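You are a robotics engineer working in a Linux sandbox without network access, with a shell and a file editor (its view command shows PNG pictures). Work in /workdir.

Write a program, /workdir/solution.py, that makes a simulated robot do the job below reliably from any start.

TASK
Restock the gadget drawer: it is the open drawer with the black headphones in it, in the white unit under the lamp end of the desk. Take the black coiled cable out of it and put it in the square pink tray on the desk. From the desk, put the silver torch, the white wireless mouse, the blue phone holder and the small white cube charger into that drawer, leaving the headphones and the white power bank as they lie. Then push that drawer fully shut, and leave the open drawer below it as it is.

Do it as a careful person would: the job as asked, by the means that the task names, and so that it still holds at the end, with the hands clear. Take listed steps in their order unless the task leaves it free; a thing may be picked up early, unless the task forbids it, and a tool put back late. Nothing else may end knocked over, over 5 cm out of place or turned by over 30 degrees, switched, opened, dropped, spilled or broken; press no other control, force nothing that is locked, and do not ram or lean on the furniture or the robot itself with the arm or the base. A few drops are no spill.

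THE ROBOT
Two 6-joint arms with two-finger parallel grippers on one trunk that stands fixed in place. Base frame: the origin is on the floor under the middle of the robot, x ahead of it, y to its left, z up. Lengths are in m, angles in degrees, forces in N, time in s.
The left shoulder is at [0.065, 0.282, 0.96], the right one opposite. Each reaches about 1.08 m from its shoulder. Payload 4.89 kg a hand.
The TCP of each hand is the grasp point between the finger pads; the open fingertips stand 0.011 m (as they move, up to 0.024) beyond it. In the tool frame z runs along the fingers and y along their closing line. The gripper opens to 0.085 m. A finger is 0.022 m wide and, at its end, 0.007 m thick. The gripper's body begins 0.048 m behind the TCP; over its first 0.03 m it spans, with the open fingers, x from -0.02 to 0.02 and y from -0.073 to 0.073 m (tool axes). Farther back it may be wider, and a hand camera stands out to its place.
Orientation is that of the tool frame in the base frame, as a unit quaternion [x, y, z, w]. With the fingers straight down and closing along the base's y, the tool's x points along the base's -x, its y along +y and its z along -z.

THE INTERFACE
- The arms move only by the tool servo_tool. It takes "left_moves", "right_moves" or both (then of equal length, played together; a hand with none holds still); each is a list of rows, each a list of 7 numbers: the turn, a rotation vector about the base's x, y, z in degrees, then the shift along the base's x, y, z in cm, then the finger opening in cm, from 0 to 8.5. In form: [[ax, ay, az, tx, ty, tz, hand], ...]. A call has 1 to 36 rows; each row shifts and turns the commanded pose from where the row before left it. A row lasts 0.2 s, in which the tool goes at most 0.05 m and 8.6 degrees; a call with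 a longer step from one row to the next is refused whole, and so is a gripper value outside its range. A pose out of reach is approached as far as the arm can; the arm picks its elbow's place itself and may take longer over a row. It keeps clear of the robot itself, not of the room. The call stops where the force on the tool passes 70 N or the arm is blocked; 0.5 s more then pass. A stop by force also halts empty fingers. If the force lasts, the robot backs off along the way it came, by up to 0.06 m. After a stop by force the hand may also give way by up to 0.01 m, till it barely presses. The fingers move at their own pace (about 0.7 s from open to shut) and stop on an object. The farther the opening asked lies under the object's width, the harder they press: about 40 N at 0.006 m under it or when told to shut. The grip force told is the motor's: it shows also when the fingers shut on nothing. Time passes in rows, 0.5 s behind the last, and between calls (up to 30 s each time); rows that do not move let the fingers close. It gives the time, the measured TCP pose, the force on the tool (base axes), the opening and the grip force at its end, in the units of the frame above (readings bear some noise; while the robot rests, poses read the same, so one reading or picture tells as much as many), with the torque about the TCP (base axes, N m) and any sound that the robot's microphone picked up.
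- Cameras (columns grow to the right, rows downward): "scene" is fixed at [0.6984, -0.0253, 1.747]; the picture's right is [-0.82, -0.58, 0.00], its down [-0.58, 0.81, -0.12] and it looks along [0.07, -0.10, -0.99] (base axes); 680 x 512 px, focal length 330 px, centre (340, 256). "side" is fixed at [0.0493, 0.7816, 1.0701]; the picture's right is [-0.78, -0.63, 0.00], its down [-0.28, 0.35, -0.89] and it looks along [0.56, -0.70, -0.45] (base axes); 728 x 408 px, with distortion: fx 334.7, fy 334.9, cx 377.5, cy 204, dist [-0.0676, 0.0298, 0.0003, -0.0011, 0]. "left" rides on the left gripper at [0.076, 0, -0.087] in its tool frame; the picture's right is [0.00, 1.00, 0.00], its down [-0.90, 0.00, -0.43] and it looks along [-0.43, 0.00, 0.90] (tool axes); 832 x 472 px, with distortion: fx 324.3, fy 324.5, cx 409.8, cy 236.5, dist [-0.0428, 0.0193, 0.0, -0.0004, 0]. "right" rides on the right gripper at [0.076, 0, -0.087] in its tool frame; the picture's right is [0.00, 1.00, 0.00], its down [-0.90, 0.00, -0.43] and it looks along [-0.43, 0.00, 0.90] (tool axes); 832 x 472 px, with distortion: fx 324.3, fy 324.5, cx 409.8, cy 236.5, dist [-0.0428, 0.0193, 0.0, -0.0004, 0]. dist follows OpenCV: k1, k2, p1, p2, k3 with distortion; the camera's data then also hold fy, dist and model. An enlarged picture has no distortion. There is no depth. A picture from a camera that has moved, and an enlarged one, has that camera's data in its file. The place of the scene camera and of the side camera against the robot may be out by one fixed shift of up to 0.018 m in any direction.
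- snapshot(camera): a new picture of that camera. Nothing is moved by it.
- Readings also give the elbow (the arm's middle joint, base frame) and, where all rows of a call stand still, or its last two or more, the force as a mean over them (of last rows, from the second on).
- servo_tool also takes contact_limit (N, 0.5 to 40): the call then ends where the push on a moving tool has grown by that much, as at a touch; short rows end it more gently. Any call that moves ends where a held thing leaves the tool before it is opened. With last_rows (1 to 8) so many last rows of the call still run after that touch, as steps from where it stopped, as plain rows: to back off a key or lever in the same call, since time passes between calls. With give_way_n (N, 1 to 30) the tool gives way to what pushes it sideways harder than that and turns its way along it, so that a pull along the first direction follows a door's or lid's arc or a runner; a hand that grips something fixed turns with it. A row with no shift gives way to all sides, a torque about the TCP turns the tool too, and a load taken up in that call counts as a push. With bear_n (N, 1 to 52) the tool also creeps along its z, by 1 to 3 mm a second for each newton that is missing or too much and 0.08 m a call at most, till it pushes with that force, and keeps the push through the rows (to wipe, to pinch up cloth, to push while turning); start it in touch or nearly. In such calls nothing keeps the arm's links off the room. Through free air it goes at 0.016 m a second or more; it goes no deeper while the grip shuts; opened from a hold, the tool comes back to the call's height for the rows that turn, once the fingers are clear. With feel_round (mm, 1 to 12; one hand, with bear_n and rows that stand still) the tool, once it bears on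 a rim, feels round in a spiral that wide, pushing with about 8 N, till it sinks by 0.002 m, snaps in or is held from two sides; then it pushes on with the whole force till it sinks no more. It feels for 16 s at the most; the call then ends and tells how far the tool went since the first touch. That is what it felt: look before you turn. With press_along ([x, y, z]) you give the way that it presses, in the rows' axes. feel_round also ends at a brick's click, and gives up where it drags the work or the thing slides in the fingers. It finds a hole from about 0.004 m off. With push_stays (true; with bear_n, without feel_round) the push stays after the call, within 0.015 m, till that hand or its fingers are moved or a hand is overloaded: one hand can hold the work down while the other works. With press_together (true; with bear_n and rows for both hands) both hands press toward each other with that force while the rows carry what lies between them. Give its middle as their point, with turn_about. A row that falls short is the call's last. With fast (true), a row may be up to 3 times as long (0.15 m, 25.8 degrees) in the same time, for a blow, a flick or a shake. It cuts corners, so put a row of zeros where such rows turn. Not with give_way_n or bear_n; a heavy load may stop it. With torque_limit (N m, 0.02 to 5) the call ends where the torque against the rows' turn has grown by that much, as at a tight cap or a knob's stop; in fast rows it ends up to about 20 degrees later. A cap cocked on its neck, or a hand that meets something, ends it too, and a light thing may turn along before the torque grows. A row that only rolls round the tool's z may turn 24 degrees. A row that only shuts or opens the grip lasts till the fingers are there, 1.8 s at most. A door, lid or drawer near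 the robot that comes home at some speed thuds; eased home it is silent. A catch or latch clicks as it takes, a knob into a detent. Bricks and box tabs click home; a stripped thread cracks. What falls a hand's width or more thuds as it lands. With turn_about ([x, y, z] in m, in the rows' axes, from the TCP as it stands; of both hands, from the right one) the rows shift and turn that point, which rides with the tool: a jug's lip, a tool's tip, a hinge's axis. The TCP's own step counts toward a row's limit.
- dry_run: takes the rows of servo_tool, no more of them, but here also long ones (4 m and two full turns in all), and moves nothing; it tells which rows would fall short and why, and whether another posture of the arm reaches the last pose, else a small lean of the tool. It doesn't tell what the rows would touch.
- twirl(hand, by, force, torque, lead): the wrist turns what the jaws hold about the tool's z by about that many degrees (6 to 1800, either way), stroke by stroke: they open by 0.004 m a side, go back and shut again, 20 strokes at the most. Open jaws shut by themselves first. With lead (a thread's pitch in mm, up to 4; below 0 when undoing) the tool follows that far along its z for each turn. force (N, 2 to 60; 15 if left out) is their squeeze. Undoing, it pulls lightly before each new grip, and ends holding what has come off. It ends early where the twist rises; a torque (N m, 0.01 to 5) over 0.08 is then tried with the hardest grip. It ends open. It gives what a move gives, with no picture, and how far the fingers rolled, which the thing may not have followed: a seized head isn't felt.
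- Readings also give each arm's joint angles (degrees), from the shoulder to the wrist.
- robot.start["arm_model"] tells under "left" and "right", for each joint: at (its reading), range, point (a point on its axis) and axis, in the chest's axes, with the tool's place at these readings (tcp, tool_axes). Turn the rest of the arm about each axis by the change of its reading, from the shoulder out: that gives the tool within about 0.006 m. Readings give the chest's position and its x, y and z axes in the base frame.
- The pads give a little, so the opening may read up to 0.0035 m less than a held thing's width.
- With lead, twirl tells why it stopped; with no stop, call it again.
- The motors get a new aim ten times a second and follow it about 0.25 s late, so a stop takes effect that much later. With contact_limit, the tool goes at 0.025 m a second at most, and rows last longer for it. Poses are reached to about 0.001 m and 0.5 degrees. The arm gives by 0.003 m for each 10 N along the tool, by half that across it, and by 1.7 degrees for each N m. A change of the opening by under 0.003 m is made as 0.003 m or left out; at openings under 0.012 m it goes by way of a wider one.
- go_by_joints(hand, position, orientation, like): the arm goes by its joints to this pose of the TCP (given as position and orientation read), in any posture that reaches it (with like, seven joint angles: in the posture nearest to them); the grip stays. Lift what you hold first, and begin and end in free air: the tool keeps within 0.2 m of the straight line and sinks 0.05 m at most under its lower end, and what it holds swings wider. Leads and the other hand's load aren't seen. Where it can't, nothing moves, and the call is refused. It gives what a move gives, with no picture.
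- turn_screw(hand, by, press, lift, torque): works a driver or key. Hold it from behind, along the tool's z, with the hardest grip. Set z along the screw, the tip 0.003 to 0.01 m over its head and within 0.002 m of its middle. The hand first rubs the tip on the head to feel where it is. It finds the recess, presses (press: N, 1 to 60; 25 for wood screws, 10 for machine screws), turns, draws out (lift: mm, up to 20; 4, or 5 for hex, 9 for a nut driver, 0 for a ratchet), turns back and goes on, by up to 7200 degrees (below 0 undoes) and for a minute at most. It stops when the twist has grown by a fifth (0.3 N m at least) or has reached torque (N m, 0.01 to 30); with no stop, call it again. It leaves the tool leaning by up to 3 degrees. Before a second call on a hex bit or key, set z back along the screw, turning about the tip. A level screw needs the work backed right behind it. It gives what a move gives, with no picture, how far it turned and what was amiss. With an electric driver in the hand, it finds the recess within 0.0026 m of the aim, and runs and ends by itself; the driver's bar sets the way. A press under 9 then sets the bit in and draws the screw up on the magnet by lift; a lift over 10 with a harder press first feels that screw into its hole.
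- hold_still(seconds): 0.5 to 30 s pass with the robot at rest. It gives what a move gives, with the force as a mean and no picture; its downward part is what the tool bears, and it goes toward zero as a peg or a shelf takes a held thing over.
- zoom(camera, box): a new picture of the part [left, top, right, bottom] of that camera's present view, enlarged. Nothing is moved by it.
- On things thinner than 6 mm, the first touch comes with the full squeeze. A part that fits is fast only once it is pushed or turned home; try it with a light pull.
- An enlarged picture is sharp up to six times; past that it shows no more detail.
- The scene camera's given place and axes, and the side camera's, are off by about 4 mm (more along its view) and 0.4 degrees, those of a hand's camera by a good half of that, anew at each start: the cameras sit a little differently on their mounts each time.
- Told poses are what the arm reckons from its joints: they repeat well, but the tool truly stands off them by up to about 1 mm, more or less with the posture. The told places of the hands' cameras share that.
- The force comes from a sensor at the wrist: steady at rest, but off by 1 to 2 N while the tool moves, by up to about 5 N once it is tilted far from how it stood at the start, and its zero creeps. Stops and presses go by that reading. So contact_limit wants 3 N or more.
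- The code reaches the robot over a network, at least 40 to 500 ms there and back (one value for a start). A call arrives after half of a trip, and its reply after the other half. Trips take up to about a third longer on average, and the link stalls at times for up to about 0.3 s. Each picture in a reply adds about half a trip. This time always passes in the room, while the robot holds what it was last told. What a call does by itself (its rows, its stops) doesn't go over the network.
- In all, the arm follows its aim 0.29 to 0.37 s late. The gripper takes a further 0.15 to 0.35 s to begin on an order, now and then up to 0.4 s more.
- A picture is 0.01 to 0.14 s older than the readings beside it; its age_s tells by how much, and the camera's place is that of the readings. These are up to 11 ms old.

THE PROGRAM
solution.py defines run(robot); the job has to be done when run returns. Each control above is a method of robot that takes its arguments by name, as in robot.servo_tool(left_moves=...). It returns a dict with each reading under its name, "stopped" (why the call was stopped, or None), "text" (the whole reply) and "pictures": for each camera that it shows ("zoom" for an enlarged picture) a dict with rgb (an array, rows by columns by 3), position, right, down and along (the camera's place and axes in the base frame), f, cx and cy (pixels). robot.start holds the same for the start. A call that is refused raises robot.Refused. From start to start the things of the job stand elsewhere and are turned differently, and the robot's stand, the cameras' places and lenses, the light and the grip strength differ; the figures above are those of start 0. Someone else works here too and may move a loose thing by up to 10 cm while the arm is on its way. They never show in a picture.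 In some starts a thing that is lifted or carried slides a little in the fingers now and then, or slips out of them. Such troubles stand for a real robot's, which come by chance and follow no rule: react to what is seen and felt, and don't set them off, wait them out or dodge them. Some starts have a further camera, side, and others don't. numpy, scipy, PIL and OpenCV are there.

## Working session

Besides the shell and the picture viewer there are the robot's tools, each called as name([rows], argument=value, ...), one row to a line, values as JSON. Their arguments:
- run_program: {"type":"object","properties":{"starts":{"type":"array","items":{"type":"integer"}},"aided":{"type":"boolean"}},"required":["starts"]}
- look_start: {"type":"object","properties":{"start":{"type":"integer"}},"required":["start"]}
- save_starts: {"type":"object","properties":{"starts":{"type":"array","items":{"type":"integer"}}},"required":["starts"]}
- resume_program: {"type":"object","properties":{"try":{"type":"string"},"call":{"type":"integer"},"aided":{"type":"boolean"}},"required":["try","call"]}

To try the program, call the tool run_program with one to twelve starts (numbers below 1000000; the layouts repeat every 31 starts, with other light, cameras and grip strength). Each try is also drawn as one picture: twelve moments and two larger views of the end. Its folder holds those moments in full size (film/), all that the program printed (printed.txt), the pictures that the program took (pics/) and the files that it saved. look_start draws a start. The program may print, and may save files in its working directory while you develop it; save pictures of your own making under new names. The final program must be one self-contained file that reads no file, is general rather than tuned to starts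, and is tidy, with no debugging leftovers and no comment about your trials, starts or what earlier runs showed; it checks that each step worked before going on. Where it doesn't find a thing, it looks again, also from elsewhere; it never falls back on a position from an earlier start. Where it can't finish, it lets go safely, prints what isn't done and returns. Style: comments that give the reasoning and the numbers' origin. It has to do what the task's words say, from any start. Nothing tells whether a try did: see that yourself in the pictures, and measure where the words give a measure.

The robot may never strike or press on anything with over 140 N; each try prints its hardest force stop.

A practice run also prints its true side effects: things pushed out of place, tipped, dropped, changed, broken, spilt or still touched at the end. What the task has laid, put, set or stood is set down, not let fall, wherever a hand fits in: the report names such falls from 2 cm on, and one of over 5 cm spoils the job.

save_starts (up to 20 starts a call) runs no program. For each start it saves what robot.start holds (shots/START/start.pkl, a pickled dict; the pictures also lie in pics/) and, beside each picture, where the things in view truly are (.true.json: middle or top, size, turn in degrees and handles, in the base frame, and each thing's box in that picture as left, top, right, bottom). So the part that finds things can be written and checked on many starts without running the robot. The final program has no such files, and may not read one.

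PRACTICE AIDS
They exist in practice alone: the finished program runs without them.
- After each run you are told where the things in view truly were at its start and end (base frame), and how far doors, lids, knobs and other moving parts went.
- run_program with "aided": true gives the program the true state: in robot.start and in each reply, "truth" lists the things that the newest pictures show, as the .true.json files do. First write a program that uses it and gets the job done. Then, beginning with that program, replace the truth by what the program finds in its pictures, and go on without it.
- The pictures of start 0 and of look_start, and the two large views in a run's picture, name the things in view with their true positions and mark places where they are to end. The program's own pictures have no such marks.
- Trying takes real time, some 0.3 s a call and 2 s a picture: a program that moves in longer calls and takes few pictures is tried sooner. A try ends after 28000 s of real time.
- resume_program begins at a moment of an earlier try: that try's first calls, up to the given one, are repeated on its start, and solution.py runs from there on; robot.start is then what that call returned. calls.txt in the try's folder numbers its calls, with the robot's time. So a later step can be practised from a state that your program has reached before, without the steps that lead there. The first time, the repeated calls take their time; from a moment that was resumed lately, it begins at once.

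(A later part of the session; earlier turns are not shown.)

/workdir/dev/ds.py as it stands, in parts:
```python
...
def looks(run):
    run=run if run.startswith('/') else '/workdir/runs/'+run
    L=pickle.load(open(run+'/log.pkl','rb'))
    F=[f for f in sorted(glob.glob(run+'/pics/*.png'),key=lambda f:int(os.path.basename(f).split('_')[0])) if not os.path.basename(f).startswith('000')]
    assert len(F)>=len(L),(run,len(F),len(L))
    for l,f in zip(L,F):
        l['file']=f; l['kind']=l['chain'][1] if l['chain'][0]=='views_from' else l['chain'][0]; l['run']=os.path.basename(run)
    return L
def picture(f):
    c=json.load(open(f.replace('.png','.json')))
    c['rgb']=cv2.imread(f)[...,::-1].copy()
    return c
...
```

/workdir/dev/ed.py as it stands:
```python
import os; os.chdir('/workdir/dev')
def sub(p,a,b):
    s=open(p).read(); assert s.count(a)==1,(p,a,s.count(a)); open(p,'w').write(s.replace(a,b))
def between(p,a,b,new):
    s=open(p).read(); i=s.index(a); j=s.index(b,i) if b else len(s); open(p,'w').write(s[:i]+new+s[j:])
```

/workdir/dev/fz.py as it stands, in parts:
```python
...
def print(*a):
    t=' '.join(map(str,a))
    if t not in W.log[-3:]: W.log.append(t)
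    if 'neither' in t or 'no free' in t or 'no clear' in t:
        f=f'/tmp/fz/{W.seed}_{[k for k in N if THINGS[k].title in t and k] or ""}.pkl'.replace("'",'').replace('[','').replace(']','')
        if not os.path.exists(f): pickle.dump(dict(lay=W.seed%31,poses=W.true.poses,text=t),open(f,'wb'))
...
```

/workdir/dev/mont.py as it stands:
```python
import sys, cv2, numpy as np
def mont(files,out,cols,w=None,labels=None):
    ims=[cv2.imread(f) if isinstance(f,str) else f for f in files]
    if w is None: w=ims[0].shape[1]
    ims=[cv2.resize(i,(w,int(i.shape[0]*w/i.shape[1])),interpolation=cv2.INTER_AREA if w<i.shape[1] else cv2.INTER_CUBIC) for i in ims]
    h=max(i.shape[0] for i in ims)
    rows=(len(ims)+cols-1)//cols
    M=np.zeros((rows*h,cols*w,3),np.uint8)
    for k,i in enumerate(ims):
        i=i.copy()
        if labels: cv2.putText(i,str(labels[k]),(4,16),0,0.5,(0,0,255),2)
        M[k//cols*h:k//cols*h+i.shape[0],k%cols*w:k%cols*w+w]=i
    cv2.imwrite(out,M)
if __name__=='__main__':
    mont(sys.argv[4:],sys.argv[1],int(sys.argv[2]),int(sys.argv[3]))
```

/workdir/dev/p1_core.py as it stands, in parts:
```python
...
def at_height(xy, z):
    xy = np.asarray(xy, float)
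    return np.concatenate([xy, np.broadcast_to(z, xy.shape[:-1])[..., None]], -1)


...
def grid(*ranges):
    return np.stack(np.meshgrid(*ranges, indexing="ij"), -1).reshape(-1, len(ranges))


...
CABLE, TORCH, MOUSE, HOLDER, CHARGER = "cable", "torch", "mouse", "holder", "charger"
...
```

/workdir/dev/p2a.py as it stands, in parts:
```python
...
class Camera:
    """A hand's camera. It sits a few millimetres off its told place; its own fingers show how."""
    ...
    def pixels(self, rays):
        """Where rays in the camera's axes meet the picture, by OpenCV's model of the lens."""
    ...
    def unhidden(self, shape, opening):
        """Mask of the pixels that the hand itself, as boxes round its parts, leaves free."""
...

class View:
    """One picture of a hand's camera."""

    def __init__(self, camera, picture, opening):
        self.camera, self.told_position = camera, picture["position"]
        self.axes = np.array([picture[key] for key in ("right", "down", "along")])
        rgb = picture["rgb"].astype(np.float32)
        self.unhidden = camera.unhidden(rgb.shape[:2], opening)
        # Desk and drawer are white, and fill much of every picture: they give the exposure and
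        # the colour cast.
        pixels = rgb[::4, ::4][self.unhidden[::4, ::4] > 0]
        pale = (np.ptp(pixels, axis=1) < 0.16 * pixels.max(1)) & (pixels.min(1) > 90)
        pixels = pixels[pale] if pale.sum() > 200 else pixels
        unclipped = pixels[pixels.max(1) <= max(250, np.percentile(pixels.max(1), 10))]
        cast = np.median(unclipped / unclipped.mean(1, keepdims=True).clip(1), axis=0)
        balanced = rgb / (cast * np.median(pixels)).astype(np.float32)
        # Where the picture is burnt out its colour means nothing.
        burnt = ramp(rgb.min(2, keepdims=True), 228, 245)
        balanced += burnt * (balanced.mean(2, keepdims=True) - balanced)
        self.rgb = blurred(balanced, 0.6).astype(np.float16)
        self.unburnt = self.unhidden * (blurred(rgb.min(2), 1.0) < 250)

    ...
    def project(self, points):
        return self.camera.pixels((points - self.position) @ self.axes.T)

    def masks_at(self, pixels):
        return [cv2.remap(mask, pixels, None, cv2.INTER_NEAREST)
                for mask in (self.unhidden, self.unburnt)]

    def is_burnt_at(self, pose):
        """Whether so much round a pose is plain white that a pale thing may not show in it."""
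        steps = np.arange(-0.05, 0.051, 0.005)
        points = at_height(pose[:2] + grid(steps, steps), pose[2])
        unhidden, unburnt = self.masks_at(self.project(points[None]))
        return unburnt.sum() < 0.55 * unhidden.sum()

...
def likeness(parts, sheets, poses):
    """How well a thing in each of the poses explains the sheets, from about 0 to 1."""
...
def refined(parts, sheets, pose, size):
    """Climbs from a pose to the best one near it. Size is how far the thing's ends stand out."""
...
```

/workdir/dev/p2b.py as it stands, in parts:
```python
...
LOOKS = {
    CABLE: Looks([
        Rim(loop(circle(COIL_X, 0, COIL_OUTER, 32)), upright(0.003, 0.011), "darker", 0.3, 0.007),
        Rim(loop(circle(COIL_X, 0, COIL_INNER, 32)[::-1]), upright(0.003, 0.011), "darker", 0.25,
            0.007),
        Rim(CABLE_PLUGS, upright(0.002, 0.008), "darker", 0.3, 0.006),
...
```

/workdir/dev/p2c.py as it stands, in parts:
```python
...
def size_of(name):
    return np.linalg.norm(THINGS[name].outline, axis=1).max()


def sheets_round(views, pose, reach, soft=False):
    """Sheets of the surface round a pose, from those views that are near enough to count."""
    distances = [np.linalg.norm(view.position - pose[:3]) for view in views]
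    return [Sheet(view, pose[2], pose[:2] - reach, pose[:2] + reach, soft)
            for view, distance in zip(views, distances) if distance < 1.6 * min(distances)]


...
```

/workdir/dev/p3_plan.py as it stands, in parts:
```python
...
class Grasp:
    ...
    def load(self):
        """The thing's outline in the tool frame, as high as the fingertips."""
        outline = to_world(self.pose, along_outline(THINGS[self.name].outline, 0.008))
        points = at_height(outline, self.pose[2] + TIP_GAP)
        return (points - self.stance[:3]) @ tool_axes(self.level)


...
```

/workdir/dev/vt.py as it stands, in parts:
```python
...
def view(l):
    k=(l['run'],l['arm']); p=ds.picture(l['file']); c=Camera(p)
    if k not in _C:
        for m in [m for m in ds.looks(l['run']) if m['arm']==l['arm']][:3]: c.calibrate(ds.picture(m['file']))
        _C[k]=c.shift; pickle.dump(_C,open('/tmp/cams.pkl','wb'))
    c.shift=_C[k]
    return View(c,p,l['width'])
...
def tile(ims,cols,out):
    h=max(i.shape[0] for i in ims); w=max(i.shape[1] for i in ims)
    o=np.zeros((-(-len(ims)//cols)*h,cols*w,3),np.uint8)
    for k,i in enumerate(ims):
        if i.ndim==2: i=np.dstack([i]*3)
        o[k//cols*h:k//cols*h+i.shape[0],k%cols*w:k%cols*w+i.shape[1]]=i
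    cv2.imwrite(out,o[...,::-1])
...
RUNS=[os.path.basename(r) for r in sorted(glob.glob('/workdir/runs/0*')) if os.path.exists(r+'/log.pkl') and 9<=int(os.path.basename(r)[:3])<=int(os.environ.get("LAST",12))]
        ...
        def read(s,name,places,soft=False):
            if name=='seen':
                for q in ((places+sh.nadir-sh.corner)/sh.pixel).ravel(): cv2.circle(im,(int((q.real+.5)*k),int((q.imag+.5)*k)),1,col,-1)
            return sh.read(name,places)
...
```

```bash
cd /workdir; export OMP_NUM_THREADS=1; cat dev/ds.py; cat > dev/t31.py <<'E'
import os; os.environ['LAST']='31'
exec(open('/workdir/dev/vt.py').read())
L=[l for l in ds.looks('031_start129') if l['name'] in(TORCH,MOUSE) and l['arm']=='left']
ims=[]
for l in L:
    v=view(l); p=ds.picture(l['file']); 
    pose=np.array([.765,-.25,.734,270.]) if l['name']==MOUSE else np.array([.766,.07,.734,119.5])
    steps = np.arange(-0.05, 0.051, 0.005); points = at_height(pose[:2] + grid(steps, steps), pose[2]); a,b=v.masks_at(v.project(points[None]))
    print(l['n'],l['chain'],l['name'],l['stance'].round(2),'unburnt share',b.sum()/max(1,a.sum()), v.is_burnt_at(pose))
    if 'look_again' in l['chain']: ims.append(cv2.resize(p['rgb'],None,fx=.75,fy=.75))
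tile(ims,3,'/workdir/v/a.png')
E
python3 dev/t31.py
```

```text
"""dataset access: looks of a run, with picture files"""
import pickle, glob, os, re, numpy as np, json, cv2
def looks(run):
    run=run if run.startswith('/') else '/workdir/runs/'+run
    L=pickle.load(open(run+'/log.pkl','rb'))
    F=[f for f in sorted(glob.glob(run+'/pics/*.png'),key=lambda f:int(os.path.basename(f).split('_')[0])) if not os.path.basename(f).startswith('000')]
    assert len(F)>=len(L),(run,len(F),len(L))
    for l,f in zip(L,F):
        l['file']=f; l['kind']=l['chain'][1] if l['chain'][0]=='views_from' else l['chain'][0]; l['run']=os.path.basename(run)
    return L
def picture(f):
    c=json.load(open(f.replace('.png','.json')))
    c['rgb']=cv2.imread(f)[...,::-1].copy()
    return c
if __name__=='__main__':
    import sys; from mont import mont
    out,cols,w,kinds=sys.argv[1],int(sys.argv[2]),int(sys.argv[3]),sys.argv[4].split(',')
    L=[l for r in sys.argv[5:] for l in looks(r) if l['kind'] in kinds or f"{l['kind']}:{l['name']}" in kinds or str(l['n']) in kinds]
    mont([l['file'] for l in L],out,cols,w,[f"{l['run'][4:]} {l['n']} {l['kind']} {l['name'] or ''}" for l in L])
76 ['look_again', 'approach', 'g'] torch [  0.77   0.07   0.88 -59.59  -0.06   0.1 ] unburnt share 1.0 False
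101 ['look_again', 'approach', 'g'] torch [  0.77   0.07   0.88 119.74   0.1    0.06] unburnt share 1.0 False
103 ['approach', 'g', 'bring'] torch [  0.77   0.07   0.82 119.74   0.1    0.06] unburnt share 1.0 False
110 ['lay', 'bring', 'work'] torch [ 0.42  0.26  0.37  0.34  0.11 -0.11] unburnt share 0.0 False
116 ['release', '_rel', 'lay'] torch [ 0.42  0.26  0.44  0.46 -0.   -0.23] unburnt share 0.0 False
119 ['look_again', 'approach', 'g'] mouse [  0.75  -0.22   0.88 -90.03  13.66   7.02] unburnt share 1.0 False
144 ['look_again', 'approach', 'g'] mouse [  0.75  -0.22   0.88  90.83 -14.13  -7.17] unburnt share 1.0 False
169 ['look_again', 'approach', 'g'] mouse [  0.76  -0.19   0.86  90.27 -27.99   0.4 ] unburnt share 1.0 False
194 ['look_again', 'approach', 'g'] mouse [  0.77  -0.18   0.86 -89.71  27.9   -0.16] unburnt share 1.0 False
196 ['approach', 'g', 'bring'] mouse [  0.76  -0.22   0.81 -89.71  27.9   -0.16] unburnt share 1.0 False
200 ['look_again', 'approach', 'g'] mouse [  0.76  -0.18   0.86 -89.82  27.82   0.29] unburnt share 0.9682539682539683 False
202 ['approach', 'g', 'bring'] mouse [  0.76  -0.22   0.81 -89.44  27.89  -0.56] unburnt share 1.0 False
209 ['lay', 'bring', 'work'] mouse [  0.52   0.2    0.37 -89.8   28.25   0.2 ] unburnt share 0.0 False
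215 ['release', '_rel', 'lay'] mouse [  0.52   0.24   0.43 -90.    28.82   0.  ] unburnt share 0.0 False
```

View /workdir/v/a.png

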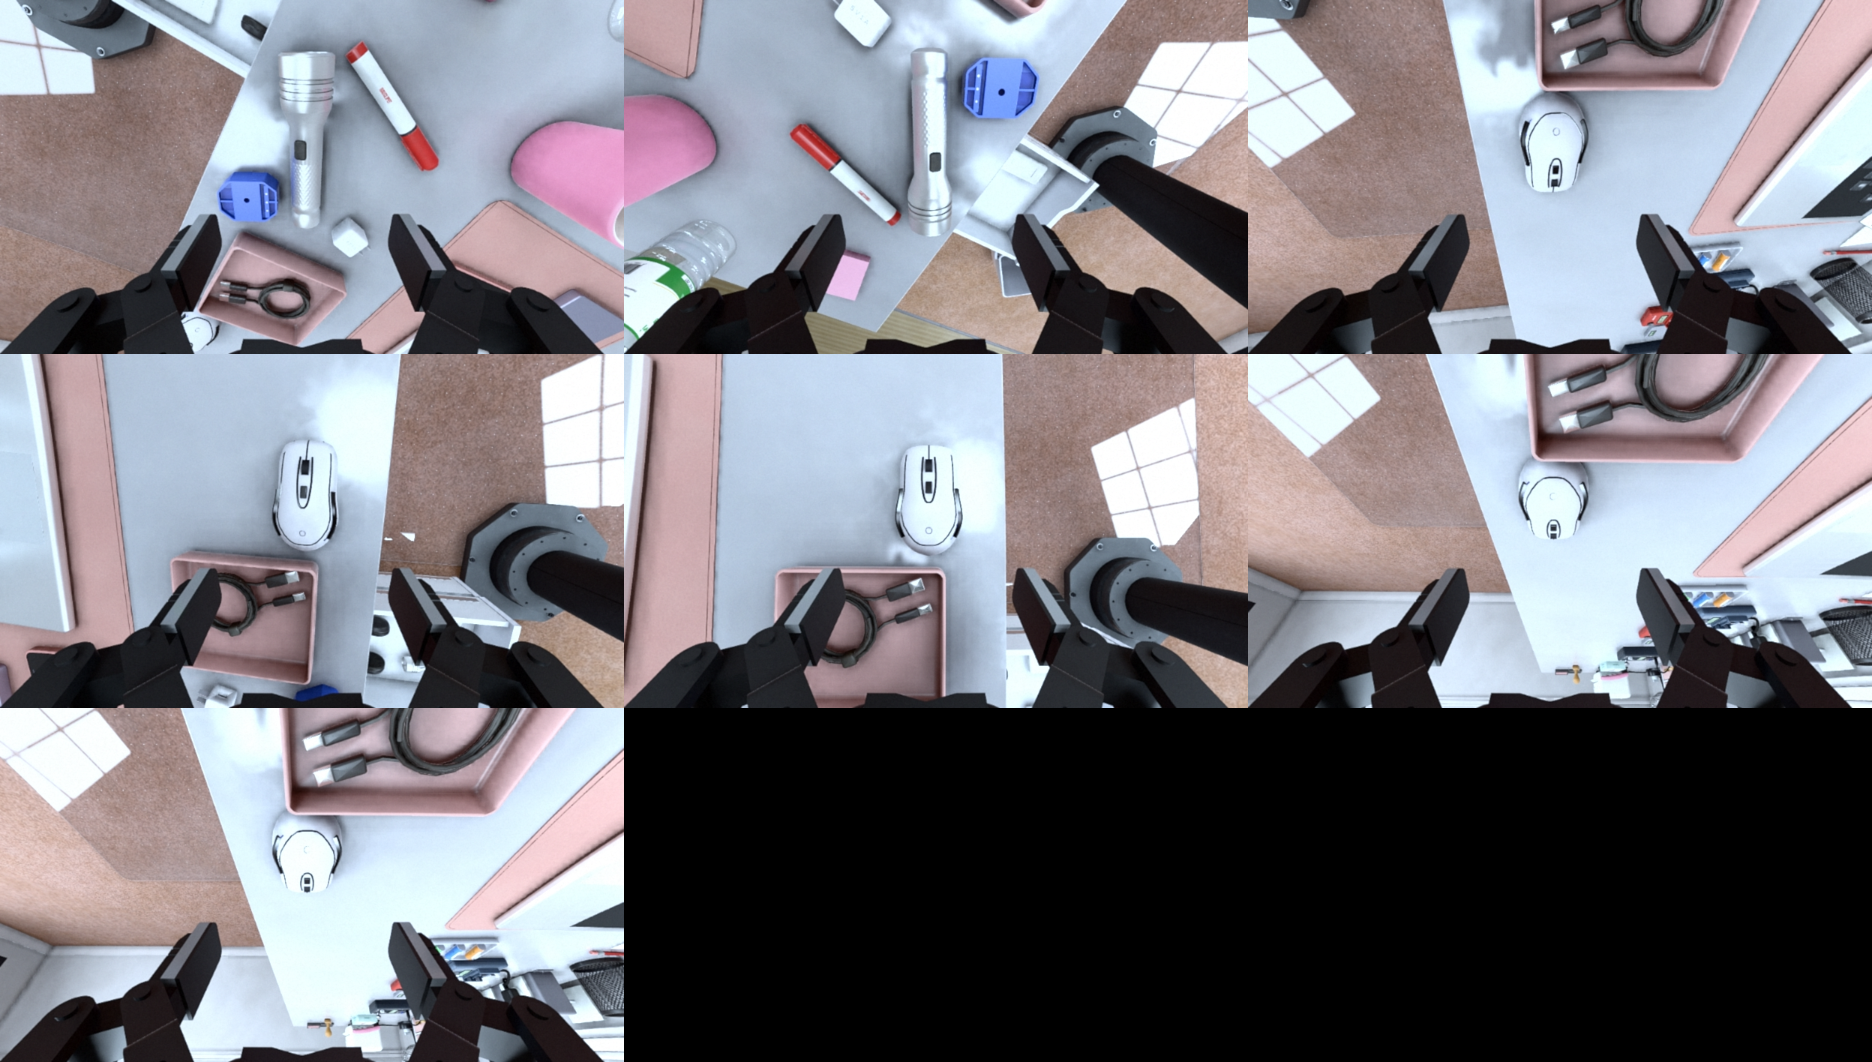

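```bash
cd /workdir; export OMP_NUM_THREADS=1; cat > dev/t31.py <<'E'
import os; os.environ['LAST']='31'
exec(open('/workdir/dev/vt.py').read())
L=[l for l in ds.looks('031_start129') if l['name'] in(TORCH,MOUSE) and l['arm']=='left' and l['stance'][2]>.7]
for l in L:
    v=view(l); p=ds.picture(l['file']); name=l['name']
    pose=np.array([.765,-.25,.734,270.]) if l['name']==MOUSE else np.array([.766,.07,.734,119.5])
    rgb=p['rgb'].astype(np.float32); pixels = rgb[::4, ::4][v.unhidden[::4, ::4] > 0]
    pale = (np.ptp(pixels, axis=1) < 0.16 * pixels.max(1)) & (pixels.min(1) > 90); px=pixels[pale]
    un = px[px.max(1) <= max(250, np.percentile(px.max(1), 10))]
    cast = np.median(un / un.mean(1, keepdims=True).clip(1), axis=0)
    sh=sheets_round([v],pose,.17); pose,r=refined(LOOKS[name].parts,sh,pose,size_of(name))
    print(l['n'],name,'pale',pale.mean().round(2),'cast',cast,'med',np.median(px),'r %.2f'%r,np.array([likeness([q],sh,pose)[0] for q in LOOKS[name].parts]).round(2))
E
python3 dev/t31.py
```

```text
76 torch pale 0.35 cast [1.0815 0.9582 0.9742] med 174.0 r 0.19 [ 0.06  0.07  0.05  0.05  0.03  0.03  0.13  0.09  0.06  0.07 -0.46  0.  ]
101 torch pale 0.28 cast [0.9487 0.9795 1.0675] med 216.0 r 0.84 [0.07 0.11 0.05 0.03 0.03 0.03 0.25 0.12 0.05 0.1  0.   0.  ]
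103 torch pale 0.26 cast [0.9323 0.9836 1.083 ] med 199.0 r 0.79 [0.07 0.06 0.03 0.05 0.02 0.04 0.24 0.12 0.05 0.1  0.   0.  ]
119 mouse pale 0.4 cast [1.0952 0.951  0.96  ] med 194.0 r 0.22 [ 0.01  0.29  0.21  0.24  0.    0.   -0.53]
144 mouse pale 0.29 cast [1.0987 0.9496 0.9607] med 202.0 r 0.15 [ 0.03  0.28  0.2   0.24  0.    0.   -0.6 ]
169 mouse pale 0.33 cast [1.1007 0.9426 0.9578] med 190.0 r 0.33 [-0.    0.29  0.21  0.23  0.    0.   -0.4 ]
194 mouse pale 0.62 cast [1.0642 0.9585 0.9939] med 217.0 r 0.74 [-0.    0.3   0.21  0.25  0.    0.   -0.02]
196 mouse pale 0.5 cast [1.0771 0.9598 0.9842] med 213.0 r 0.21 [ 0.02  0.32  0.21  0.25  0.    0.   -0.6 ]
200 mouse pale 0.71 cast [1.0649 0.9588 0.9941] med 229.0 r 0.74 [-0.    0.29  0.2   0.25  0.    0.    0.  ]
202 mouse pale 0.59 cast [1.0793 0.9594 0.9812] med 229.0 r 0.79 [0.03 0.32 0.2  0.25 0.   0.   0.  ]
```

```bash
cd /workdir; export OMP_NUM_THREADS=1; cat > dev/t32.py <<'E'
import os; os.environ['LAST']='31'
exec(open('/workdir/dev/vt.py').read())
D=[]
t=time.time()
for r in RUNS:
    if int(r[:3])<21 or r[:3] in('028','029'): continue
    try: L=ds.looks(r)
    except Exception as e: print(r,e); continue
    for l in L:
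        p=ds.picture(l['file']); c=Camera(p); m=c.unhidden(p['rgb'].shape[:2],l['width'])
        D.append(dict(run=r,arm=l['arm'],n=l['n'],kind=l['kind'],name=l['name'],file=l['file'],px=p['rgb'][::8,::8][m[::8,::8]>0]))
pickle.dump(D,open('/tmp/px.pkl','wb')); print(len(D),time.time()-t)
E
python3 dev/t32.py
```

```text
3737 62.16603326797485
```

```bash
cd /workdir; export OMP_NUM_THREADS=1; cat > dev/t33.py <<'E'
import pickle,numpy as np,collections
np.set_printoptions(suppress=True,precision=3,linewidth=200)
D=pickle.load(open('/tmp/px.pkl','rb'))
def old(pixels):
    pale = (np.ptp(pixels, axis=1) < 0.16 * pixels.max(1)) & (pixels.min(1) > 90)
    pixels = pixels[pale] if pale.sum() > 50 else pixels
    un = pixels[pixels.max(1) <= max(250, np.percentile(pixels.max(1), 10))]
    return np.median(un / un.mean(1, keepdims=True).clip(1), axis=0), np.median(pixels)
G=collections.defaultdict(list)
for d in D: d['old'],d['lev']=old(d['px'].astype(np.float32)); G[d['run'],d['arm']].append(d)
if __name__=='__main__':
  for k,g in G.items():
    c=np.array([d['old'] for d in g]); w=c[:,2]-c[:,0]; m=np.median(c,0)
    if np.ptp(w)>.07 or abs(np.median(w))>.08: print(k,len(g),m,'b-r pct',np.percentile(w,[0,10,50,90,100]))
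  allw=np.array([np.median([d['old'] for d in g],0) for g in G.values()]); print(len(G),np.percentile(allw[:,2]-allw[:,0],[0,5,25,50,75,95,100]),np.percentile(allw[:,1]-1,[0,5,50,95,100]))
E
python3 dev/t33.py
```

```text
('021_start65', 'right') 12 [0.959 0.988 1.054] b-r pct [0.082 0.086 0.095 0.101 0.102]
('021_start66', 'left') 30 [1.043 0.988 0.968] b-r pct [-0.097 -0.085 -0.075 -0.047 -0.023]
('021_start71', 'right') 22 [0.96  0.987 1.054] b-r pct [0.088 0.09  0.094 0.097 0.099]
('022_start80', 'left') 29 [0.959 0.989 1.052] b-r pct [0.078 0.086 0.094 0.119 0.128]
('022_start82', 'left') 59 [0.948 0.995 1.057] b-r pct [0.084 0.094 0.109 0.134 0.142]
('024_start12', 'right') 9 [1.053 0.977 0.969] b-r pct [-0.093 -0.09  -0.084 -0.084 -0.084]
('024_start2', 'right') 13 [1.043 0.996 0.96 ] b-r pct [-0.09  -0.088 -0.083 -0.082 -0.081]
('025_start82', 'left') 29 [0.945 0.996 1.059] b-r pct [0.093 0.108 0.114 0.136 0.14 ]
('025_start86', 'left') 30 [0.98  0.993 1.026] b-r pct [-0.001  0.033  0.046  0.064  0.069]
('025_start93', 'left') 61 [1.001 0.993 1.   ] b-r pct [-0.07  -0.033  0.     0.014  0.027]
('025_start94', 'left') 29 [1.099 0.962 0.939] b-r pct [-0.168 -0.167 -0.16  -0.151 -0.147]
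('025_start96', 'right') 14 [0.957 0.99  1.053] b-r pct [0.092 0.093 0.095 0.098 0.098]
('026_start10', 'left') 30 [1.011 0.983 1.001] b-r pct [-0.069 -0.053 -0.009 -0.     0.002]
('026_start103', 'left') 36 [1.095 0.966 0.939] b-r pct [-0.17  -0.167 -0.156 -0.139 -0.117]
('026_start104', 'left') 35 [0.929 1.012 1.059] b-r pct [0.117 0.122 0.13  0.152 0.154]
('027_start105', 'right') 11 [0.965 0.985 1.05 ] b-r pct [0.074 0.082 0.085 0.087 0.088]
('027_start113', 'left') 34 [0.989 0.979 1.035] b-r pct [-0.021  0.005  0.046  0.072  0.074]
('027_start114', 'left') 59 [0.964 0.988 1.048] b-r pct [0.058 0.072 0.084 0.108 0.111]
('030_start114', 'left') 31 [0.96  0.988 1.051] b-r pct [0.072 0.079 0.092 0.11  0.112]
('030_start121', 'right') 15 [1.072 0.994 0.933] b-r pct [-0.149 -0.144 -0.14  -0.137 -0.133]
('030_start122', 'left') 29 [1.034 0.982 0.985] b-r pct [-0.086 -0.057 -0.049 -0.024 -0.012]
('030_start124', 'left') 29 [0.941 1.002 1.057] b-r pct [0.095 0.107 0.115 0.136 0.144]
('030_start126', 'left') 32 [1.002 0.981 1.017] b-r pct [-0.043 -0.     0.015  0.034  0.04 ]
('030_start127', 'left') 32 [0.975 0.999 1.026] b-r pct [0.009 0.038 0.051 0.073 0.08 ]
('031_start129', 'left') 47 [1.04  0.965 1.013] b-r pct [-0.15  -0.135 -0.027  0.139  0.163]
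172 [-0.16  -0.066 -0.03  -0.004  0.023  0.088  0.13 ] [-0.038 -0.022 -0.013 -0.003  0.012]
```

```bash
cd /workdir; export OMP_NUM_THREADS=1; cat > dev/t34.py <<'E'
exec(open('/workdir/dev/t33.py').read().split("if __name__")[0])
def new(pixels,q=25,lim=.16):
    bright=pixels[pixels.min(1)>90]
    if len(bright)<50: bright=pixels
    un=bright[bright.max(1) <= max(250, np.percentile(bright.max(1), 10))]
    hues=un/un.mean(1,keepdims=True).clip(1)
    warmth=hues[:,0]-hues[:,2]
    cast=np.median(hues[warmth<=np.percentile(warmth,q)],0)
    pale=np.ptp(hues/cast,axis=1)<lim
    cast=np.median(hues[pale],0)
    b=bright/cast
    return cast,np.median(bright[np.ptp(b,axis=1)<lim*b.max(1)])
for q,lim in[(25,.16),(40,.16),(25,.12),(40,.12)]:
    E=[]
    for d in D:
        d['new'],d['nlev']=new(d['px'].astype(np.float32),q,lim)
    dev={k:[] for k in('old','new')}
    for g in G.values():
        for k in dev:
            c=np.array([d[k] for d in g]); dev[k]+=list(abs(c-np.median(c,0)).max(1))
    diff=np.array([abs(d['new']-d['old']).max() for d in D]); lv=np.array([d['nlev']/d['lev'] for d in D])
    print(q,lim,*[f'{k} {np.percentile(v,[50,90,99,99.8,100])}' for k,v in dev.items()],'\n   diff',np.percentile(diff,[50,90,99,99.8,100]),'level',np.percentile(lv,[0,.2,1,10,50,90,99,99.8,100]))
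    g=G['031_start129','left']; c=np.array([d['new'] for d in g]); print('   129',np.percentile(c[:,2]-c[:,0],[0,10,50,90,100]))
    print('   ',[(d['run'][4:],d['arm'][0],d['n'],round(float(x),3)) for x,d in sorted(zip(diff,D),key=lambda t:-t[0]) if d['run']!='031_start129'][:8])
E
python3 dev/t34.py
```

```text
25 0.16 old [0.004 0.013 0.035 0.106 0.127] new [0.004 0.013 0.021 0.034 0.216] 
   diff [0.    0.001 0.043 0.182 0.215] level [0.665 0.789 0.961 1.    1.    1.    1.016 1.091 1.298]
   129 [0.135 0.16  0.19  0.22  0.229]
    [('start30', 'l', 4, 0.215), ('start93', 'l', 354, 0.043), ('start109', 'l', 163, 0.043), ('start109', 'l', 49, 0.04), ('start93', 'l', 4, 0.039), ('start93', 'l', 4, 0.035), ('start109', 'l', 181, 0.029), ('start109', 'l', 111, 0.028)]
40 0.16 old [0.004 0.013 0.035 0.106 0.127] new [0.004 0.014 0.036 0.202 0.222] 
   diff [0.    0.001 0.14  0.212 0.237] level [0.644 0.673 0.869 1.    1.    1.    1.015 1.065 1.298]
   129 [-0.191  0.153  0.189  0.22   0.229]
    [('start113', 'l', 31, 0.237), ('start109', 'l', 34, 0.223), ('start30', 'l', 4, 0.223), ('start10', 'l', 2, 0.219), ('start103', 'l', 2, 0.215), ('start65', 'l', 2, 0.214), ('start116', 'l', 2, 0.212), ('start96', 'l', 192, 0.212)]
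25 0.12 old [0.004 0.013 0.035 0.106 0.127] new [0.004 0.013 0.021 0.032 0.208] 
   diff [0.    0.001 0.043 0.183 0.207] level [0.649 0.783 0.957 1.    1.    1.005 1.037 1.082 1.285]
   129 [0.138 0.162 0.191 0.22  0.229]
    [('start30', 'l', 4, 0.206), ('start93', 'l', 354, 0.042), ('start109', 'l', 49, 0.04), ('start109', 'l', 163, 0.038), ('start93', 'l', 4, 0.035), ('start93', 'l', 4, 0.032), ('start109', 'l', 108, 0.027), ('start109', 'l', 181, 0.027)]
40 0.12 old [0.004 0.013 0.035 0.106 0.127] new [0.004 0.014 0.042 0.198 0.216] 
   diff [0.    0.001 0.134 0.207 0.226] level [0.649 0.673 0.853 1.    1.    1.005 1.034 1.106 1.285]
   129 [-0.15   0.155  0.19   0.22   0.229]
    [('start113', 'l', 31, 0.226), ('start30', 'l', 4, 0.216), ('start10', 'l', 2, 0.216), ('start109', 'l', 34, 0.215), ('start65', 'l', 2, 0.209), ('start116', 'l', 2, 0.208), ('start103', 'l', 2, 0.207), ('start86', 'l', 2, 0.207)]
```

```bash
cd /workdir; export OMP_NUM_THREADS=1; cat > dev/t34.py <<'E'
exec(open('/workdir/dev/t33.py').read().split("if __name__")[0])
def new(pixels,q=25,pre=.35,lim=.16):
    def pale(rgb,lim): return (np.ptp(rgb,axis=1)<lim*rgb.max(1))&(rgb.min(1)>90)
    def cast_of(px):
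        un = px[px.max(1) <= max(250, np.percentile(px.max(1), 10))]
        return un / un.mean(1, keepdims=True).clip(1)
    m=pale(pixels,pre)
    if m.sum()>50: pixels=pixels[m]
    hues=cast_of(pixels); warmth=hues[:,0]-hues[:,2]
    guess=np.median(hues[warmth<=np.percentile(warmth,q)],0)
    b=pixels/guess
    pixels=pixels[np.ptp(b,axis=1)<lim*b.max(1)]
    return np.median(cast_of(pixels),0),np.median(pixels)
for q,pre in[(10,.35),(15,.35),(20,.35),(15,.4),(6,.35)]:
    E=[]
    for d in D:
        d['new'],d['nlev']=new(d['px'].astype(np.float32),q,pre)
    dev={k:[] for k in('old','new')}
    for g in G.values():
        for k in dev:
            c=np.array([d[k] for d in g]); dev[k]+=list(abs(c-np.median(c,0)).max(1))
    diff=np.array([abs(d['new']-d['old']).max() for d in D]); lv=np.array([d['nlev']/d['lev'] for d in D])
    print(q,pre,*[f'{k} {np.percentile(v,[50,90,99,99.8,100])}' for k,v in dev.items()],'\n   diff',np.percentile(diff,[50,90,99,99.8,100]),'level',np.percentile(lv,[0,.2,1,10,50,90,99,99.8,100]))
    g=G['031_start129','left']; c=np.array([d['new'] for d in g]); print('   129',np.percentile(c[:,2]-c[:,0],[0,10,50,90,100]))
    print('   ',[(d['run'][4:],d['arm'][0],d['n'],round(float(x),3)) for x,d in sorted(zip(diff,D),key=lambda t:-t[0]) if d['run']!='031_start129'][:8])
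    print('   ',[(d['run'][4:],d['arm'][0],d['n'],round(float(x),3)) for x,d in sorted(zip(lv,D),key=lambda t:t[0])][:8])
E
python3 dev/t34.py
```

```text
10 0.35 old [0.004 0.013 0.035 0.106 0.127] new [0.004 0.013 0.024 0.04  0.107] 
   diff [0.    0.001 0.051 0.183 0.207] level [0.657 0.762 0.953 1.    1.    1.004 1.024 1.091 1.291]
   129 [0.138 0.16  0.19  0.22  0.229]
    [('start109', 'l', 15, 0.097), ('start109', 'l', 108, 0.092), ('start109', 'l', 111, 0.081), ('start10', 'l', 174, 0.08), ('start93', 'l', 391, 0.059), ('start30', 'l', 12, 0.05), ('start93', 'l', 263, 0.042), ('start30', 'l', 191, 0.037)]
    [('start129', 'l', 272, 0.657), ('start129', 'l', 39, 0.69), ('start129', 'l', 110, 0.696), ('start129', 'l', 227, 0.717), ('start129', 'l', 37, 0.748), ('start10', 'l', 174, 0.753), ('start129', 'l', 266, 0.757), ('start109', 'l', 15, 0.759)]
15 0.35 old [0.004 0.013 0.035 0.106 0.127] new [0.004 0.013 0.022 0.033 0.042] 
   diff [0.    0.001 0.043 0.182 0.207] level [0.657 0.792 0.963 1.    1.    1.004 1.021 1.091 1.298]
   129 [0.137 0.159 0.19  0.22  0.229]
    [('start30', 'l', 12, 0.048), ('start30', 'l', 191, 0.034), ('start109', 'l', 12, 0.033), ('start94', 'l', 9, 0.024), ('start94', 'l', 12, 0.021), ('start103', 'l', 9, 0.021), ('start94', 'l', 15, 0.021), ('start94', 'l', 112, 0.02)]
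    [('start129', 'l', 272, 0.657), ('start129', 'l', 39, 0.69), ('start129', 'l', 110, 0.704), ('start129', 'l', 227, 0.72), ('start129', 'l', 37, 0.748), ('start129', 'l', 266, 0.757), ('start129', 'l', 209, 0.784), ('start129', 'l', 116, 0.79)]
20 0.35 old [0.004 0.013 0.035 0.106 0.127] new [0.004 0.013 0.021 0.032 0.043] 
   diff [0.    0.001 0.041 0.181 0.207] level [0.657 0.792 0.963 1.    1.    1.004 1.02  1.091 1.298]
   129 [0.134 0.159 0.19  0.22  0.229]
    [('start94', 'l', 9, 0.024), ('start103', 'l', 9, 0.021), ('start94', 'l', 12, 0.021), ('start94', 'l', 15, 0.021), ('start94', 'l', 112, 0.02), ('start94', 'l', 4, 0.02), ('start94', 'l', 168, 0.019), ('start94', 'l', 94, 0.019)]
    [('start129', 'l', 272, 0.657), ('start129', 'l', 39, 0.69), ('start129', 'l', 110, 0.704), ('start129', 'l', 227, 0.724), ('start129', 'l', 37, 0.748), ('start129', 'l', 266, 0.757), ('start129', 'l', 209, 0.784), ('start129', 'l', 116, 0.79)]
15 0.4 old [0.004 0.013 0.035 0.106 0.127] new [0.004 0.013 0.021 0.032 0.043] 
   diff [0.    0.001 0.041 0.182 0.207] level [0.657 0.792 0.963 1.    1.    1.004 1.02  1.091 1.298]
   129 [0.137 0.159 0.19  0.22  0.229]
    [('start94', 'l', 9, 0.024), ('start94', 'l', 12, 0.021), ('start103', 'l', 9, 0.021), ('start94', 'l', 15, 0.021), ('start94', 'l', 112, 0.02), ('start94', 'l', 4, 0.02), ('start94', 'l', 168, 0.019), ('start94', 'l', 94, 0.019)]
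    [('start129', 'l', 272, 0.657), ('start129', 'l', 39, 0.69), ('start129', 'l', 110, 0.704), ('start129', 'l', 227, 0.72), ('start129', 'l', 37, 0.748), ('start129', 'l', 266, 0.757), ('start129', 'l', 209, 0.784), ('start129', 'l', 116, 0.79)]
6 0.35 old [0.004 0.013 0.035 0.106 0.127] new [0.004 0.013 0.033 0.116 0.127] 
   diff [0.    0.001 0.121 0.183 0.207] level [0.63  0.713 0.847 1.    1.    1.005 1.03  1.088 1.291]
   129 [0.138 0.16  0.19  0.22  0.229]
    [('start93', 'l', 195, 0.136), ('start93', 'l', 363, 0.136), ('start93', 'l', 60, 0.134), ('start93', 'l', 329, 0.13), ('start93', 'l', 12, 0.129), ('start30', 'l', 12, 0.128), ('start93', 'l', 12, 0.125), ('start93', 'l', 263, 0.125)]
    [('start88', 'r', 57, 0.63), ('start129', 'l', 272, 0.657), ('start71', 'l', 230, 0.661), ('start129', 'l', 110, 0.688), ('start129', 'l', 39, 0.69), ('start93', 'l', 391, 0.69), ('start93', 'l', 388, 0.706), ('start10', 'l', 174, 0.71)]
```

```bash
cd /workdir; export OMP_NUM_THREADS=1; python3 - <<'E'
import sys; sys.path.insert(0,'/workdir/dev')
from ed import *
between('p2a.py','''        # Desk and drawer are white, and fill much of every picture''','''        # Where the picture is burnt out''','''        balanced = rgb / white_in(rgb[::4, ::4][self.unhidden[::4, ::4] > 0])
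''')
sub('p2a.py','''class View:
    """One picture''','''def white_in(pixels):
    """The colour that white has among a picture's pixels, from its exposure and colour cast.

    Desk and drawer are white and fill much of every picture, and all else that is large in it is
    warmer. So the coolest fifth of what is not gaudy is a first guess, even under a strong cast.
    """
    def pale(rgb, most_colour):
        chosen = (np.ptp(rgb, axis=1) < most_colour * rgb.max(1)) & (pixels.min(1) > 90)
        return pixels[chosen] if chosen.sum() > 200 else pixels

    def hues(rgb):
        unclipped = rgb[rgb.max(1) <= max(250, np.percentile(rgb.max(1), 10))]
        return unclipped / unclipped.mean(1, keepdims=True).clip(1)

    rough = hues(pale(pixels, 0.4))
    warmth = rough[:, 0] - rough[:, 2]
    whites = pale(pixels / np.median(rough[warmth <= np.percentile(warmth, 20)], axis=0), 0.16)
    return (np.median(hues(whites), axis=0) * np.median(whites)).astype(np.float32)


class View:
    """One picture''')
E
cd /workdir; python3 dev/t31.py; sed -n 1,200p dev/aid.py
```

```text
76 torch pale 0.35 cast [1.0815 0.9582 0.9742] med 174.0 r 0.67 [0.06 0.07 0.05 0.05 0.03 0.03 0.13 0.09 0.06 0.09 0.   0.  ]
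101 torch pale 0.28 cast [0.9487 0.9795 1.0675] med 216.0 r 0.83 [0.07 0.12 0.06 0.05 0.03 0.03 0.22 0.12 0.05 0.08 0.   0.  ]
103 torch pale 0.26 cast [0.9323 0.9836 1.083 ] med 199.0 r 0.80 [0.07 0.06 0.03 0.05 0.02 0.04 0.25 0.12 0.05 0.1  0.   0.  ]
119 mouse pale 0.4 cast [1.0952 0.951  0.96  ] med 194.0 r 0.75 [0.01 0.29 0.21 0.24 0.   0.   0.  ]
144 mouse pale 0.29 cast [1.0987 0.9496 0.9607] med 202.0 r 0.75 [0.03 0.28 0.2  0.24 0.   0.   0.  ]
169 mouse pale 0.33 cast [1.1007 0.9426 0.9578] med 190.0 r 0.73 [-0.    0.29  0.21  0.23  0.    0.    0.  ]
194 mouse pale 0.62 cast [1.0642 0.9585 0.9939] med 217.0 r 0.76 [-0.    0.3   0.21  0.25  0.    0.    0.  ]
196 mouse pale 0.5 cast [1.0771 0.9598 0.9842] med 213.0 r 0.81 [0.02 0.32 0.21 0.25 0.   0.   0.  ]
200 mouse pale 0.71 cast [1.0649 0.9588 0.9941] med 229.0 r 0.74 [-0.    0.29  0.21  0.25  0.    0.    0.  ]
202 mouse pale 0.59 cast [1.0793 0.9594 0.9812] med 229.0 r 0.79 [0.03 0.32 0.2  0.25 0.   0.   0.  ]


# ============================ dev only: logging and truth ============================
import pickle as _pk, sys as _sys
_print = print; _trace_file = open('trace.txt', 'w'); _servo_file = open('servo.txt', 'w')
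def print(*a):
    _print(*a, file=_trace_file, flush=True)
    t = ' '.join(map(str, a))
    if not t.startswith(('[', ' ', 'drawer')): _print(t)
np.set_printoptions(suppress=True, linewidth=200, precision=4)
_N = {CABLE:'coiled cable',TORCH:'torch',MOUSE:'white wireless mouse',HOLDER:'blue phone holder',CHARGER:'small white charger',TRAY:'pink tray',MUG:'mug',BOTTLE:'water bottle',HEADPHONES:'headphones',POWER_BANK:'power bank'}
def _things(reply):
    t = reply.get('truth')
    if t is None: return {}
    t = t['things'] if isinstance(t, dict) else t
    return {x['name']: x for x in t if 'centre' in x}
def _pose(T, name):
    t = T.get(_N[name])
    if t is None: return None
    yaw = t['yaw'] + {TRAY: 90, POWER_BANK: 90, HEADPHONES: 90}.get(name, 0)
    z = t['foot_top_z'][0]
    for s in (DRAWER_Z, DESK_Z, DESK_Z + TRAY_FLOOR):
        if abs(z - s) < 0.0021: z = s
    return np.array([*t['centre'][:2], z, yaw], float)

class _Robot:
    """counts calls, keeps the last snapshot's truth"""
    def __init__(s, robot):
        s._r, s.start, s.Refused, s.n, s.last = robot, robot.start, robot.Refused, 0, None
    def __getattr__(s, k):
        f = getattr(s._r, k)
        def call(**a):
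            s.n += 1
            r = f(**a); s.last = r
            if k == 'servo_tool':
                h = 'left' if 'left_moves' in a else 'right'
                _print(s.n, r['clock'], h, r[h+'_position'], 'F', r[h+'_force'], 'w', r[h+'_gripper_width'], r[h+'_gripper_force'], 'ask', round(a[h+'_moves'][-1][6], 1), 'rows', len(a[h+'_moves']), (r['stopped'] or '')[:70], file=_servo_file, flush=True)
            if k == 'servo_tool' and (r['stopped'] and 'as much as was asked' not in r['stopped'] or 'heard' in r['text'] or 'out of reach' in r['text']):
                h = 'left' if 'left_moves' in a else 'right'
                print(f'   [{s.n}] t={r["clock"]} {h} at', r[h+'_position'], 'F', r[h+'_force'], 'w', r[h+'_gripper_width'], '|', str(r['stopped'])[:95], [l for l in r['text'].split('\n') if 'heard' in l or 'out of reach' in l])
            if k == 'dry_run' and 'fall short' in r['text']: print(f'   [{s.n}] dry:', r['text'][:200].replace('\n', ' '))
            return r
        return call

_LOG = []
_look0 = Eyes.look
def _look(self, arm):
    view = _look0(self, arm); held = _sys._getframe(1).f_locals.get('held') if _sys._getframe(1).f_code.co_name == 'lay' else None
    rb = self.link.robot
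    view.T = _things(rb.last)
    f = _sys._getframe(1); chain = []
    while f and len(chain) < 3:
        chain.append(f.f_code.co_name); f = f.f_back
    names = [v for v in (_sys._getframe(1).f_locals.get('name'), getattr(_sys._getframe(1).f_locals.get('held'), 'name', None)) if v]
    _LOG.append(dict(n=rb.n, arm=arm.name, chain=chain, name=names[0] if names else None, truth=view.T, stance=arm.stance, width=arm.reading('gripper_width'),
        held=None if held is None else dict(name=held.name, pose=held.pose.copy(), stance=held.stance.copy(), width=held.width),
        state={k: v for k, v in self.link.state.items() if k not in ('pictures', 'truth', 'text', 'arm_model')},
        poses={k: v.copy() for k, v in self.room.poses.items()}, drawer=self.room.drawer, desk=self.room.desk))
    return view
Eyes.look = _look

def _trace(cls, name, show=lambda r: ''):
    f = getattr(cls, name)
    def g(self, *a, **k):
        r = f(self, *a, **k)
        print(f'[{self.link.robot.n}] t={self.link.state["clock"]} {name}', *[x for x in a if isinstance(x, str)], show(r))
        return r
    setattr(cls, name, g)
_g = lambda r: f'{r[0].name} stance {r[1].stance[:3].round(3)} {r[1].stance[3:].round()} open {r[1].opening:.3f} w {r[1].width} cost {r[1].cost:.1f} gripw {r[0].reading("gripper_width")}' + ('' if r[1].drag_to is None else f' DRAG {(r[1].drag_to - r[1].pose)[:2].round(3)}')
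_trace(Job, 'approach', _g); _trace(Job, 'shut_drawer'); _trace(Job, 'drag')
_take0 = Job.take
def _take(self, arm, grasp):
    _take0(self, arm, grasp)
    print(f'[{self.link.robot.n}] t={self.link.state["clock"]} take {grasp.name}', _g((arm, grasp)))
Job.take = _take


_note0 = Eyes.note
def _note(self, name, pose, rating, margin=0.0):
    if _AID and margin and _sys._getframe(1).f_code.co_name == 'survey': margin = 9
    ok = _note0(self, name, pose, rating, margin)
    T = {}
    for l in _LOG[-6:]: T.update(l['truth'])
    p = _pose(T, name)
    print('      note', _sys._getframe(1).f_code.co_name, name, None if pose is None else pose.round(3), f'{rating:.2f}', 'ok' if ok else 'REJECTED',
          *([] if p is None or pose is None else ['err', np.r_[(pose - p)[:3] * 1000, wrap(pose[3] - p[3], LOOKS[name].period)].round(1)]))
    return ok
Eyes.note = _note
_trace(Eyes, 'still_there', str); _trace(Eyes, 'drawer_gap', str); _trace(Eyes, 'find_furniture', str)
_rel0 = Job.release
def _rel(self, arm, held, target):
    print('      release', held.name, target.round(3), 'early', round(arm.stance[2] - held.stances_for(target)[2], 4))
    return _rel0(self, arm, held, target)
Job.release = _rel

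_run0 = run
def run(robot):
    try:
        _run0(_Robot(robot))
    finally:
        _pk.dump(_LOG, open('log.pkl', 'wb'))
```

save_starts(starts=[1000,1001,1002,1003,1004,1005,1006,1007,1008,1009,1010,1011,1012,1013,1014,1015,1016,1017,1018,1019])

```text
shots/1000: start.pkl, pics/000_scene.true.json, pics/000_right.true.json, pics/000_left.true.json, pics/000_side.true.json
shots/1001: start.pkl, pics/000_scene.true.json, pics/000_right.true.json, pics/000_left.true.json, pics/000_side.true.json
shots/1002: start.pkl, pics/000_scene.true.json, pics/000_right.true.json, pics/000_left.true.json, pics/000_side.true.json
shots/1003: start.pkl, pics/000_scene.true.json, pics/000_right.true.json, pics/000_left.true.json, pics/000_side.true.json
shots/1004: start.pkl, pics/000_scene.true.json, pics/000_right.true.json, pics/000_left.true.json, pics/000_side.true.json
shots/1005: start.pkl, pics/000_scene.true.json, pics/000_right.true.json, pics/000_left.true.json, pics/000_side.true.json
shots/1006: start.pkl, pics/000_scene.true.json, pics/000_right.true.json, pics/000_left.true.json, pics/000_side.true.json
shots/1007: start.pkl, pics/000_scene.true.json, pics/000_right.true.json, pics/000_left.true.json, pics/000_side.true.json
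shots/1008: start.pkl, pics/000_scene.true.json, pics/000_right.true.json, pics/000_left.true.json, pics/000_side.true.json
shots/1009: start.pkl, pics/000_scene.true.json, pics/000_right.true.json, pics/000_left.true.json, pics/000_side.true.json
shots/1010: start.pkl, pics/000_scene.true.json, pics/000_right.true.json, pics/000_left.true.json, pics/000_side.true.json
shots/1011: start.pkl, pics/000_scene.true.json, pics/000_right.true.json, pics/000_left.true.json, pics/000_side.true.json
shots/1012: start.pkl, pics/000_scene.true.json, pics/000_right.true.json, pics/000_left.true.json, pics/000_side.true.json
shots/1013: start.pkl, pics/000_scene.true.json, pics/000_right.true.json, pics/000_left.true.json, pics/000_side.true.json
shots/1014: start.pkl, pics/000_scene.true.json, pics/000_right.true.json, pics/000_left.true.json, pics/000_side.true.json
shots/1015: start.pkl, pics/000_scene.true.json, pics/000_right.true.json, pics/000_left.true.json, pics/000_side.true.json
shots/1016: start.pkl, pics/000_scene.true.json, pics/000_right.true.json, pics/000_left.true.json, pics/000_side.true.json
shots/1017: start.pkl, pics/000_scene.true.json, pics/000_right.true.json, pics/000_left.true.json, pics/000_side.true.json
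shots/1018: start.pkl, pics/000_scene.true.json, pics/000_right.true.json, pics/000_left.true.json, pics/000_side.true.json
shots/1019: start.pkl, pics/000_scene.true.json, pics/000_right.true.json, pics/000_left.true.json, pics/000_side.true.json
```

save_starts(starts=[1020,1021,1022,1023,1024,1025,1026,1027,1028,1029,1030,1031,1032,1033,1034,1035,1036,1037,1038,1039])

```text
shots/1020: start.pkl, pics/000_scene.true.json, pics/000_right.true.json, pics/000_left.true.json, pics/000_side.true.json
shots/1021: start.pkl, pics/000_scene.true.json, pics/000_right.true.json, pics/000_left.true.json, pics/000_side.true.json
shots/1022: start.pkl, pics/000_scene.true.json, pics/000_right.true.json, pics/000_left.true.json, pics/000_side.true.json
shots/1023: start.pkl, pics/000_scene.true.json, pics/000_right.true.json, pics/000_left.true.json, pics/000_side.true.json
shots/1024: start.pkl, pics/000_scene.true.json, pics/000_right.true.json, pics/000_left.true.json, pics/000_side.true.json
shots/1025: start.pkl, pics/000_scene.true.json, pics/000_right.true.json, pics/000_left.true.json, pics/000_side.true.json
shots/1026: start.pkl, pics/000_scene.true.json, pics/000_right.true.json, pics/000_left.true.json, pics/000_side.true.json
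shots/1027: start.pkl, pics/000_scene.true.json, pics/000_right.true.json, pics/000_left.true.json, pics/000_side.true.json
shots/1028: start.pkl, pics/000_scene.true.json, pics/000_right.true.json, pics/000_left.true.json, pics/000_side.true.json
shots/1029: start.pkl, pics/000_scene.true.json, pics/000_right.true.json, pics/000_left.true.json, pics/000_side.true.json
shots/1030: start.pkl, pics/000_scene.true.json, pics/000_right.true.json, pics/000_left.true.json, pics/000_side.true.json
shots/1031: start.pkl, pics/000_scene.true.json, pics/000_right.true.json, pics/000_left.true.json, pics/000_side.true.json
shots/1032: start.pkl, pics/000_scene.true.json, pics/000_right.true.json, pics/000_left.true.json, pics/000_side.true.json
shots/1033: start.pkl, pics/000_scene.true.json, pics/000_right.true.json, pics/000_left.true.json, pics/000_side.true.json
shots/1034: start.pkl, pics/000_scene.true.json, pics/000_right.true.json, pics/000_left.true.json, pics/000_side.true.json
shots/1035: start.pkl, pics/000_scene.true.json, pics/000_right.true.json, pics/000_left.true.json, pics/000_side.true.json
shots/1036: start.pkl, pics/000_scene.true.json, pics/000_right.true.json, pics/000_left.true.json, pics/000_side.true.json
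shots/1037: start.pkl, pics/000_scene.true.json, pics/000_right.true.json, pics/000_left.true.json, pics/000_side.true.json
shots/1038: start.pkl, pics/000_scene.true.json, pics/000_right.true.json, pics/000_left.true.json, pics/000_side.true.json
shots/1039: start.pkl, pics/000_scene.true.json, pics/000_right.true.json, pics/000_left.true.json, pics/000_side.true.json
```

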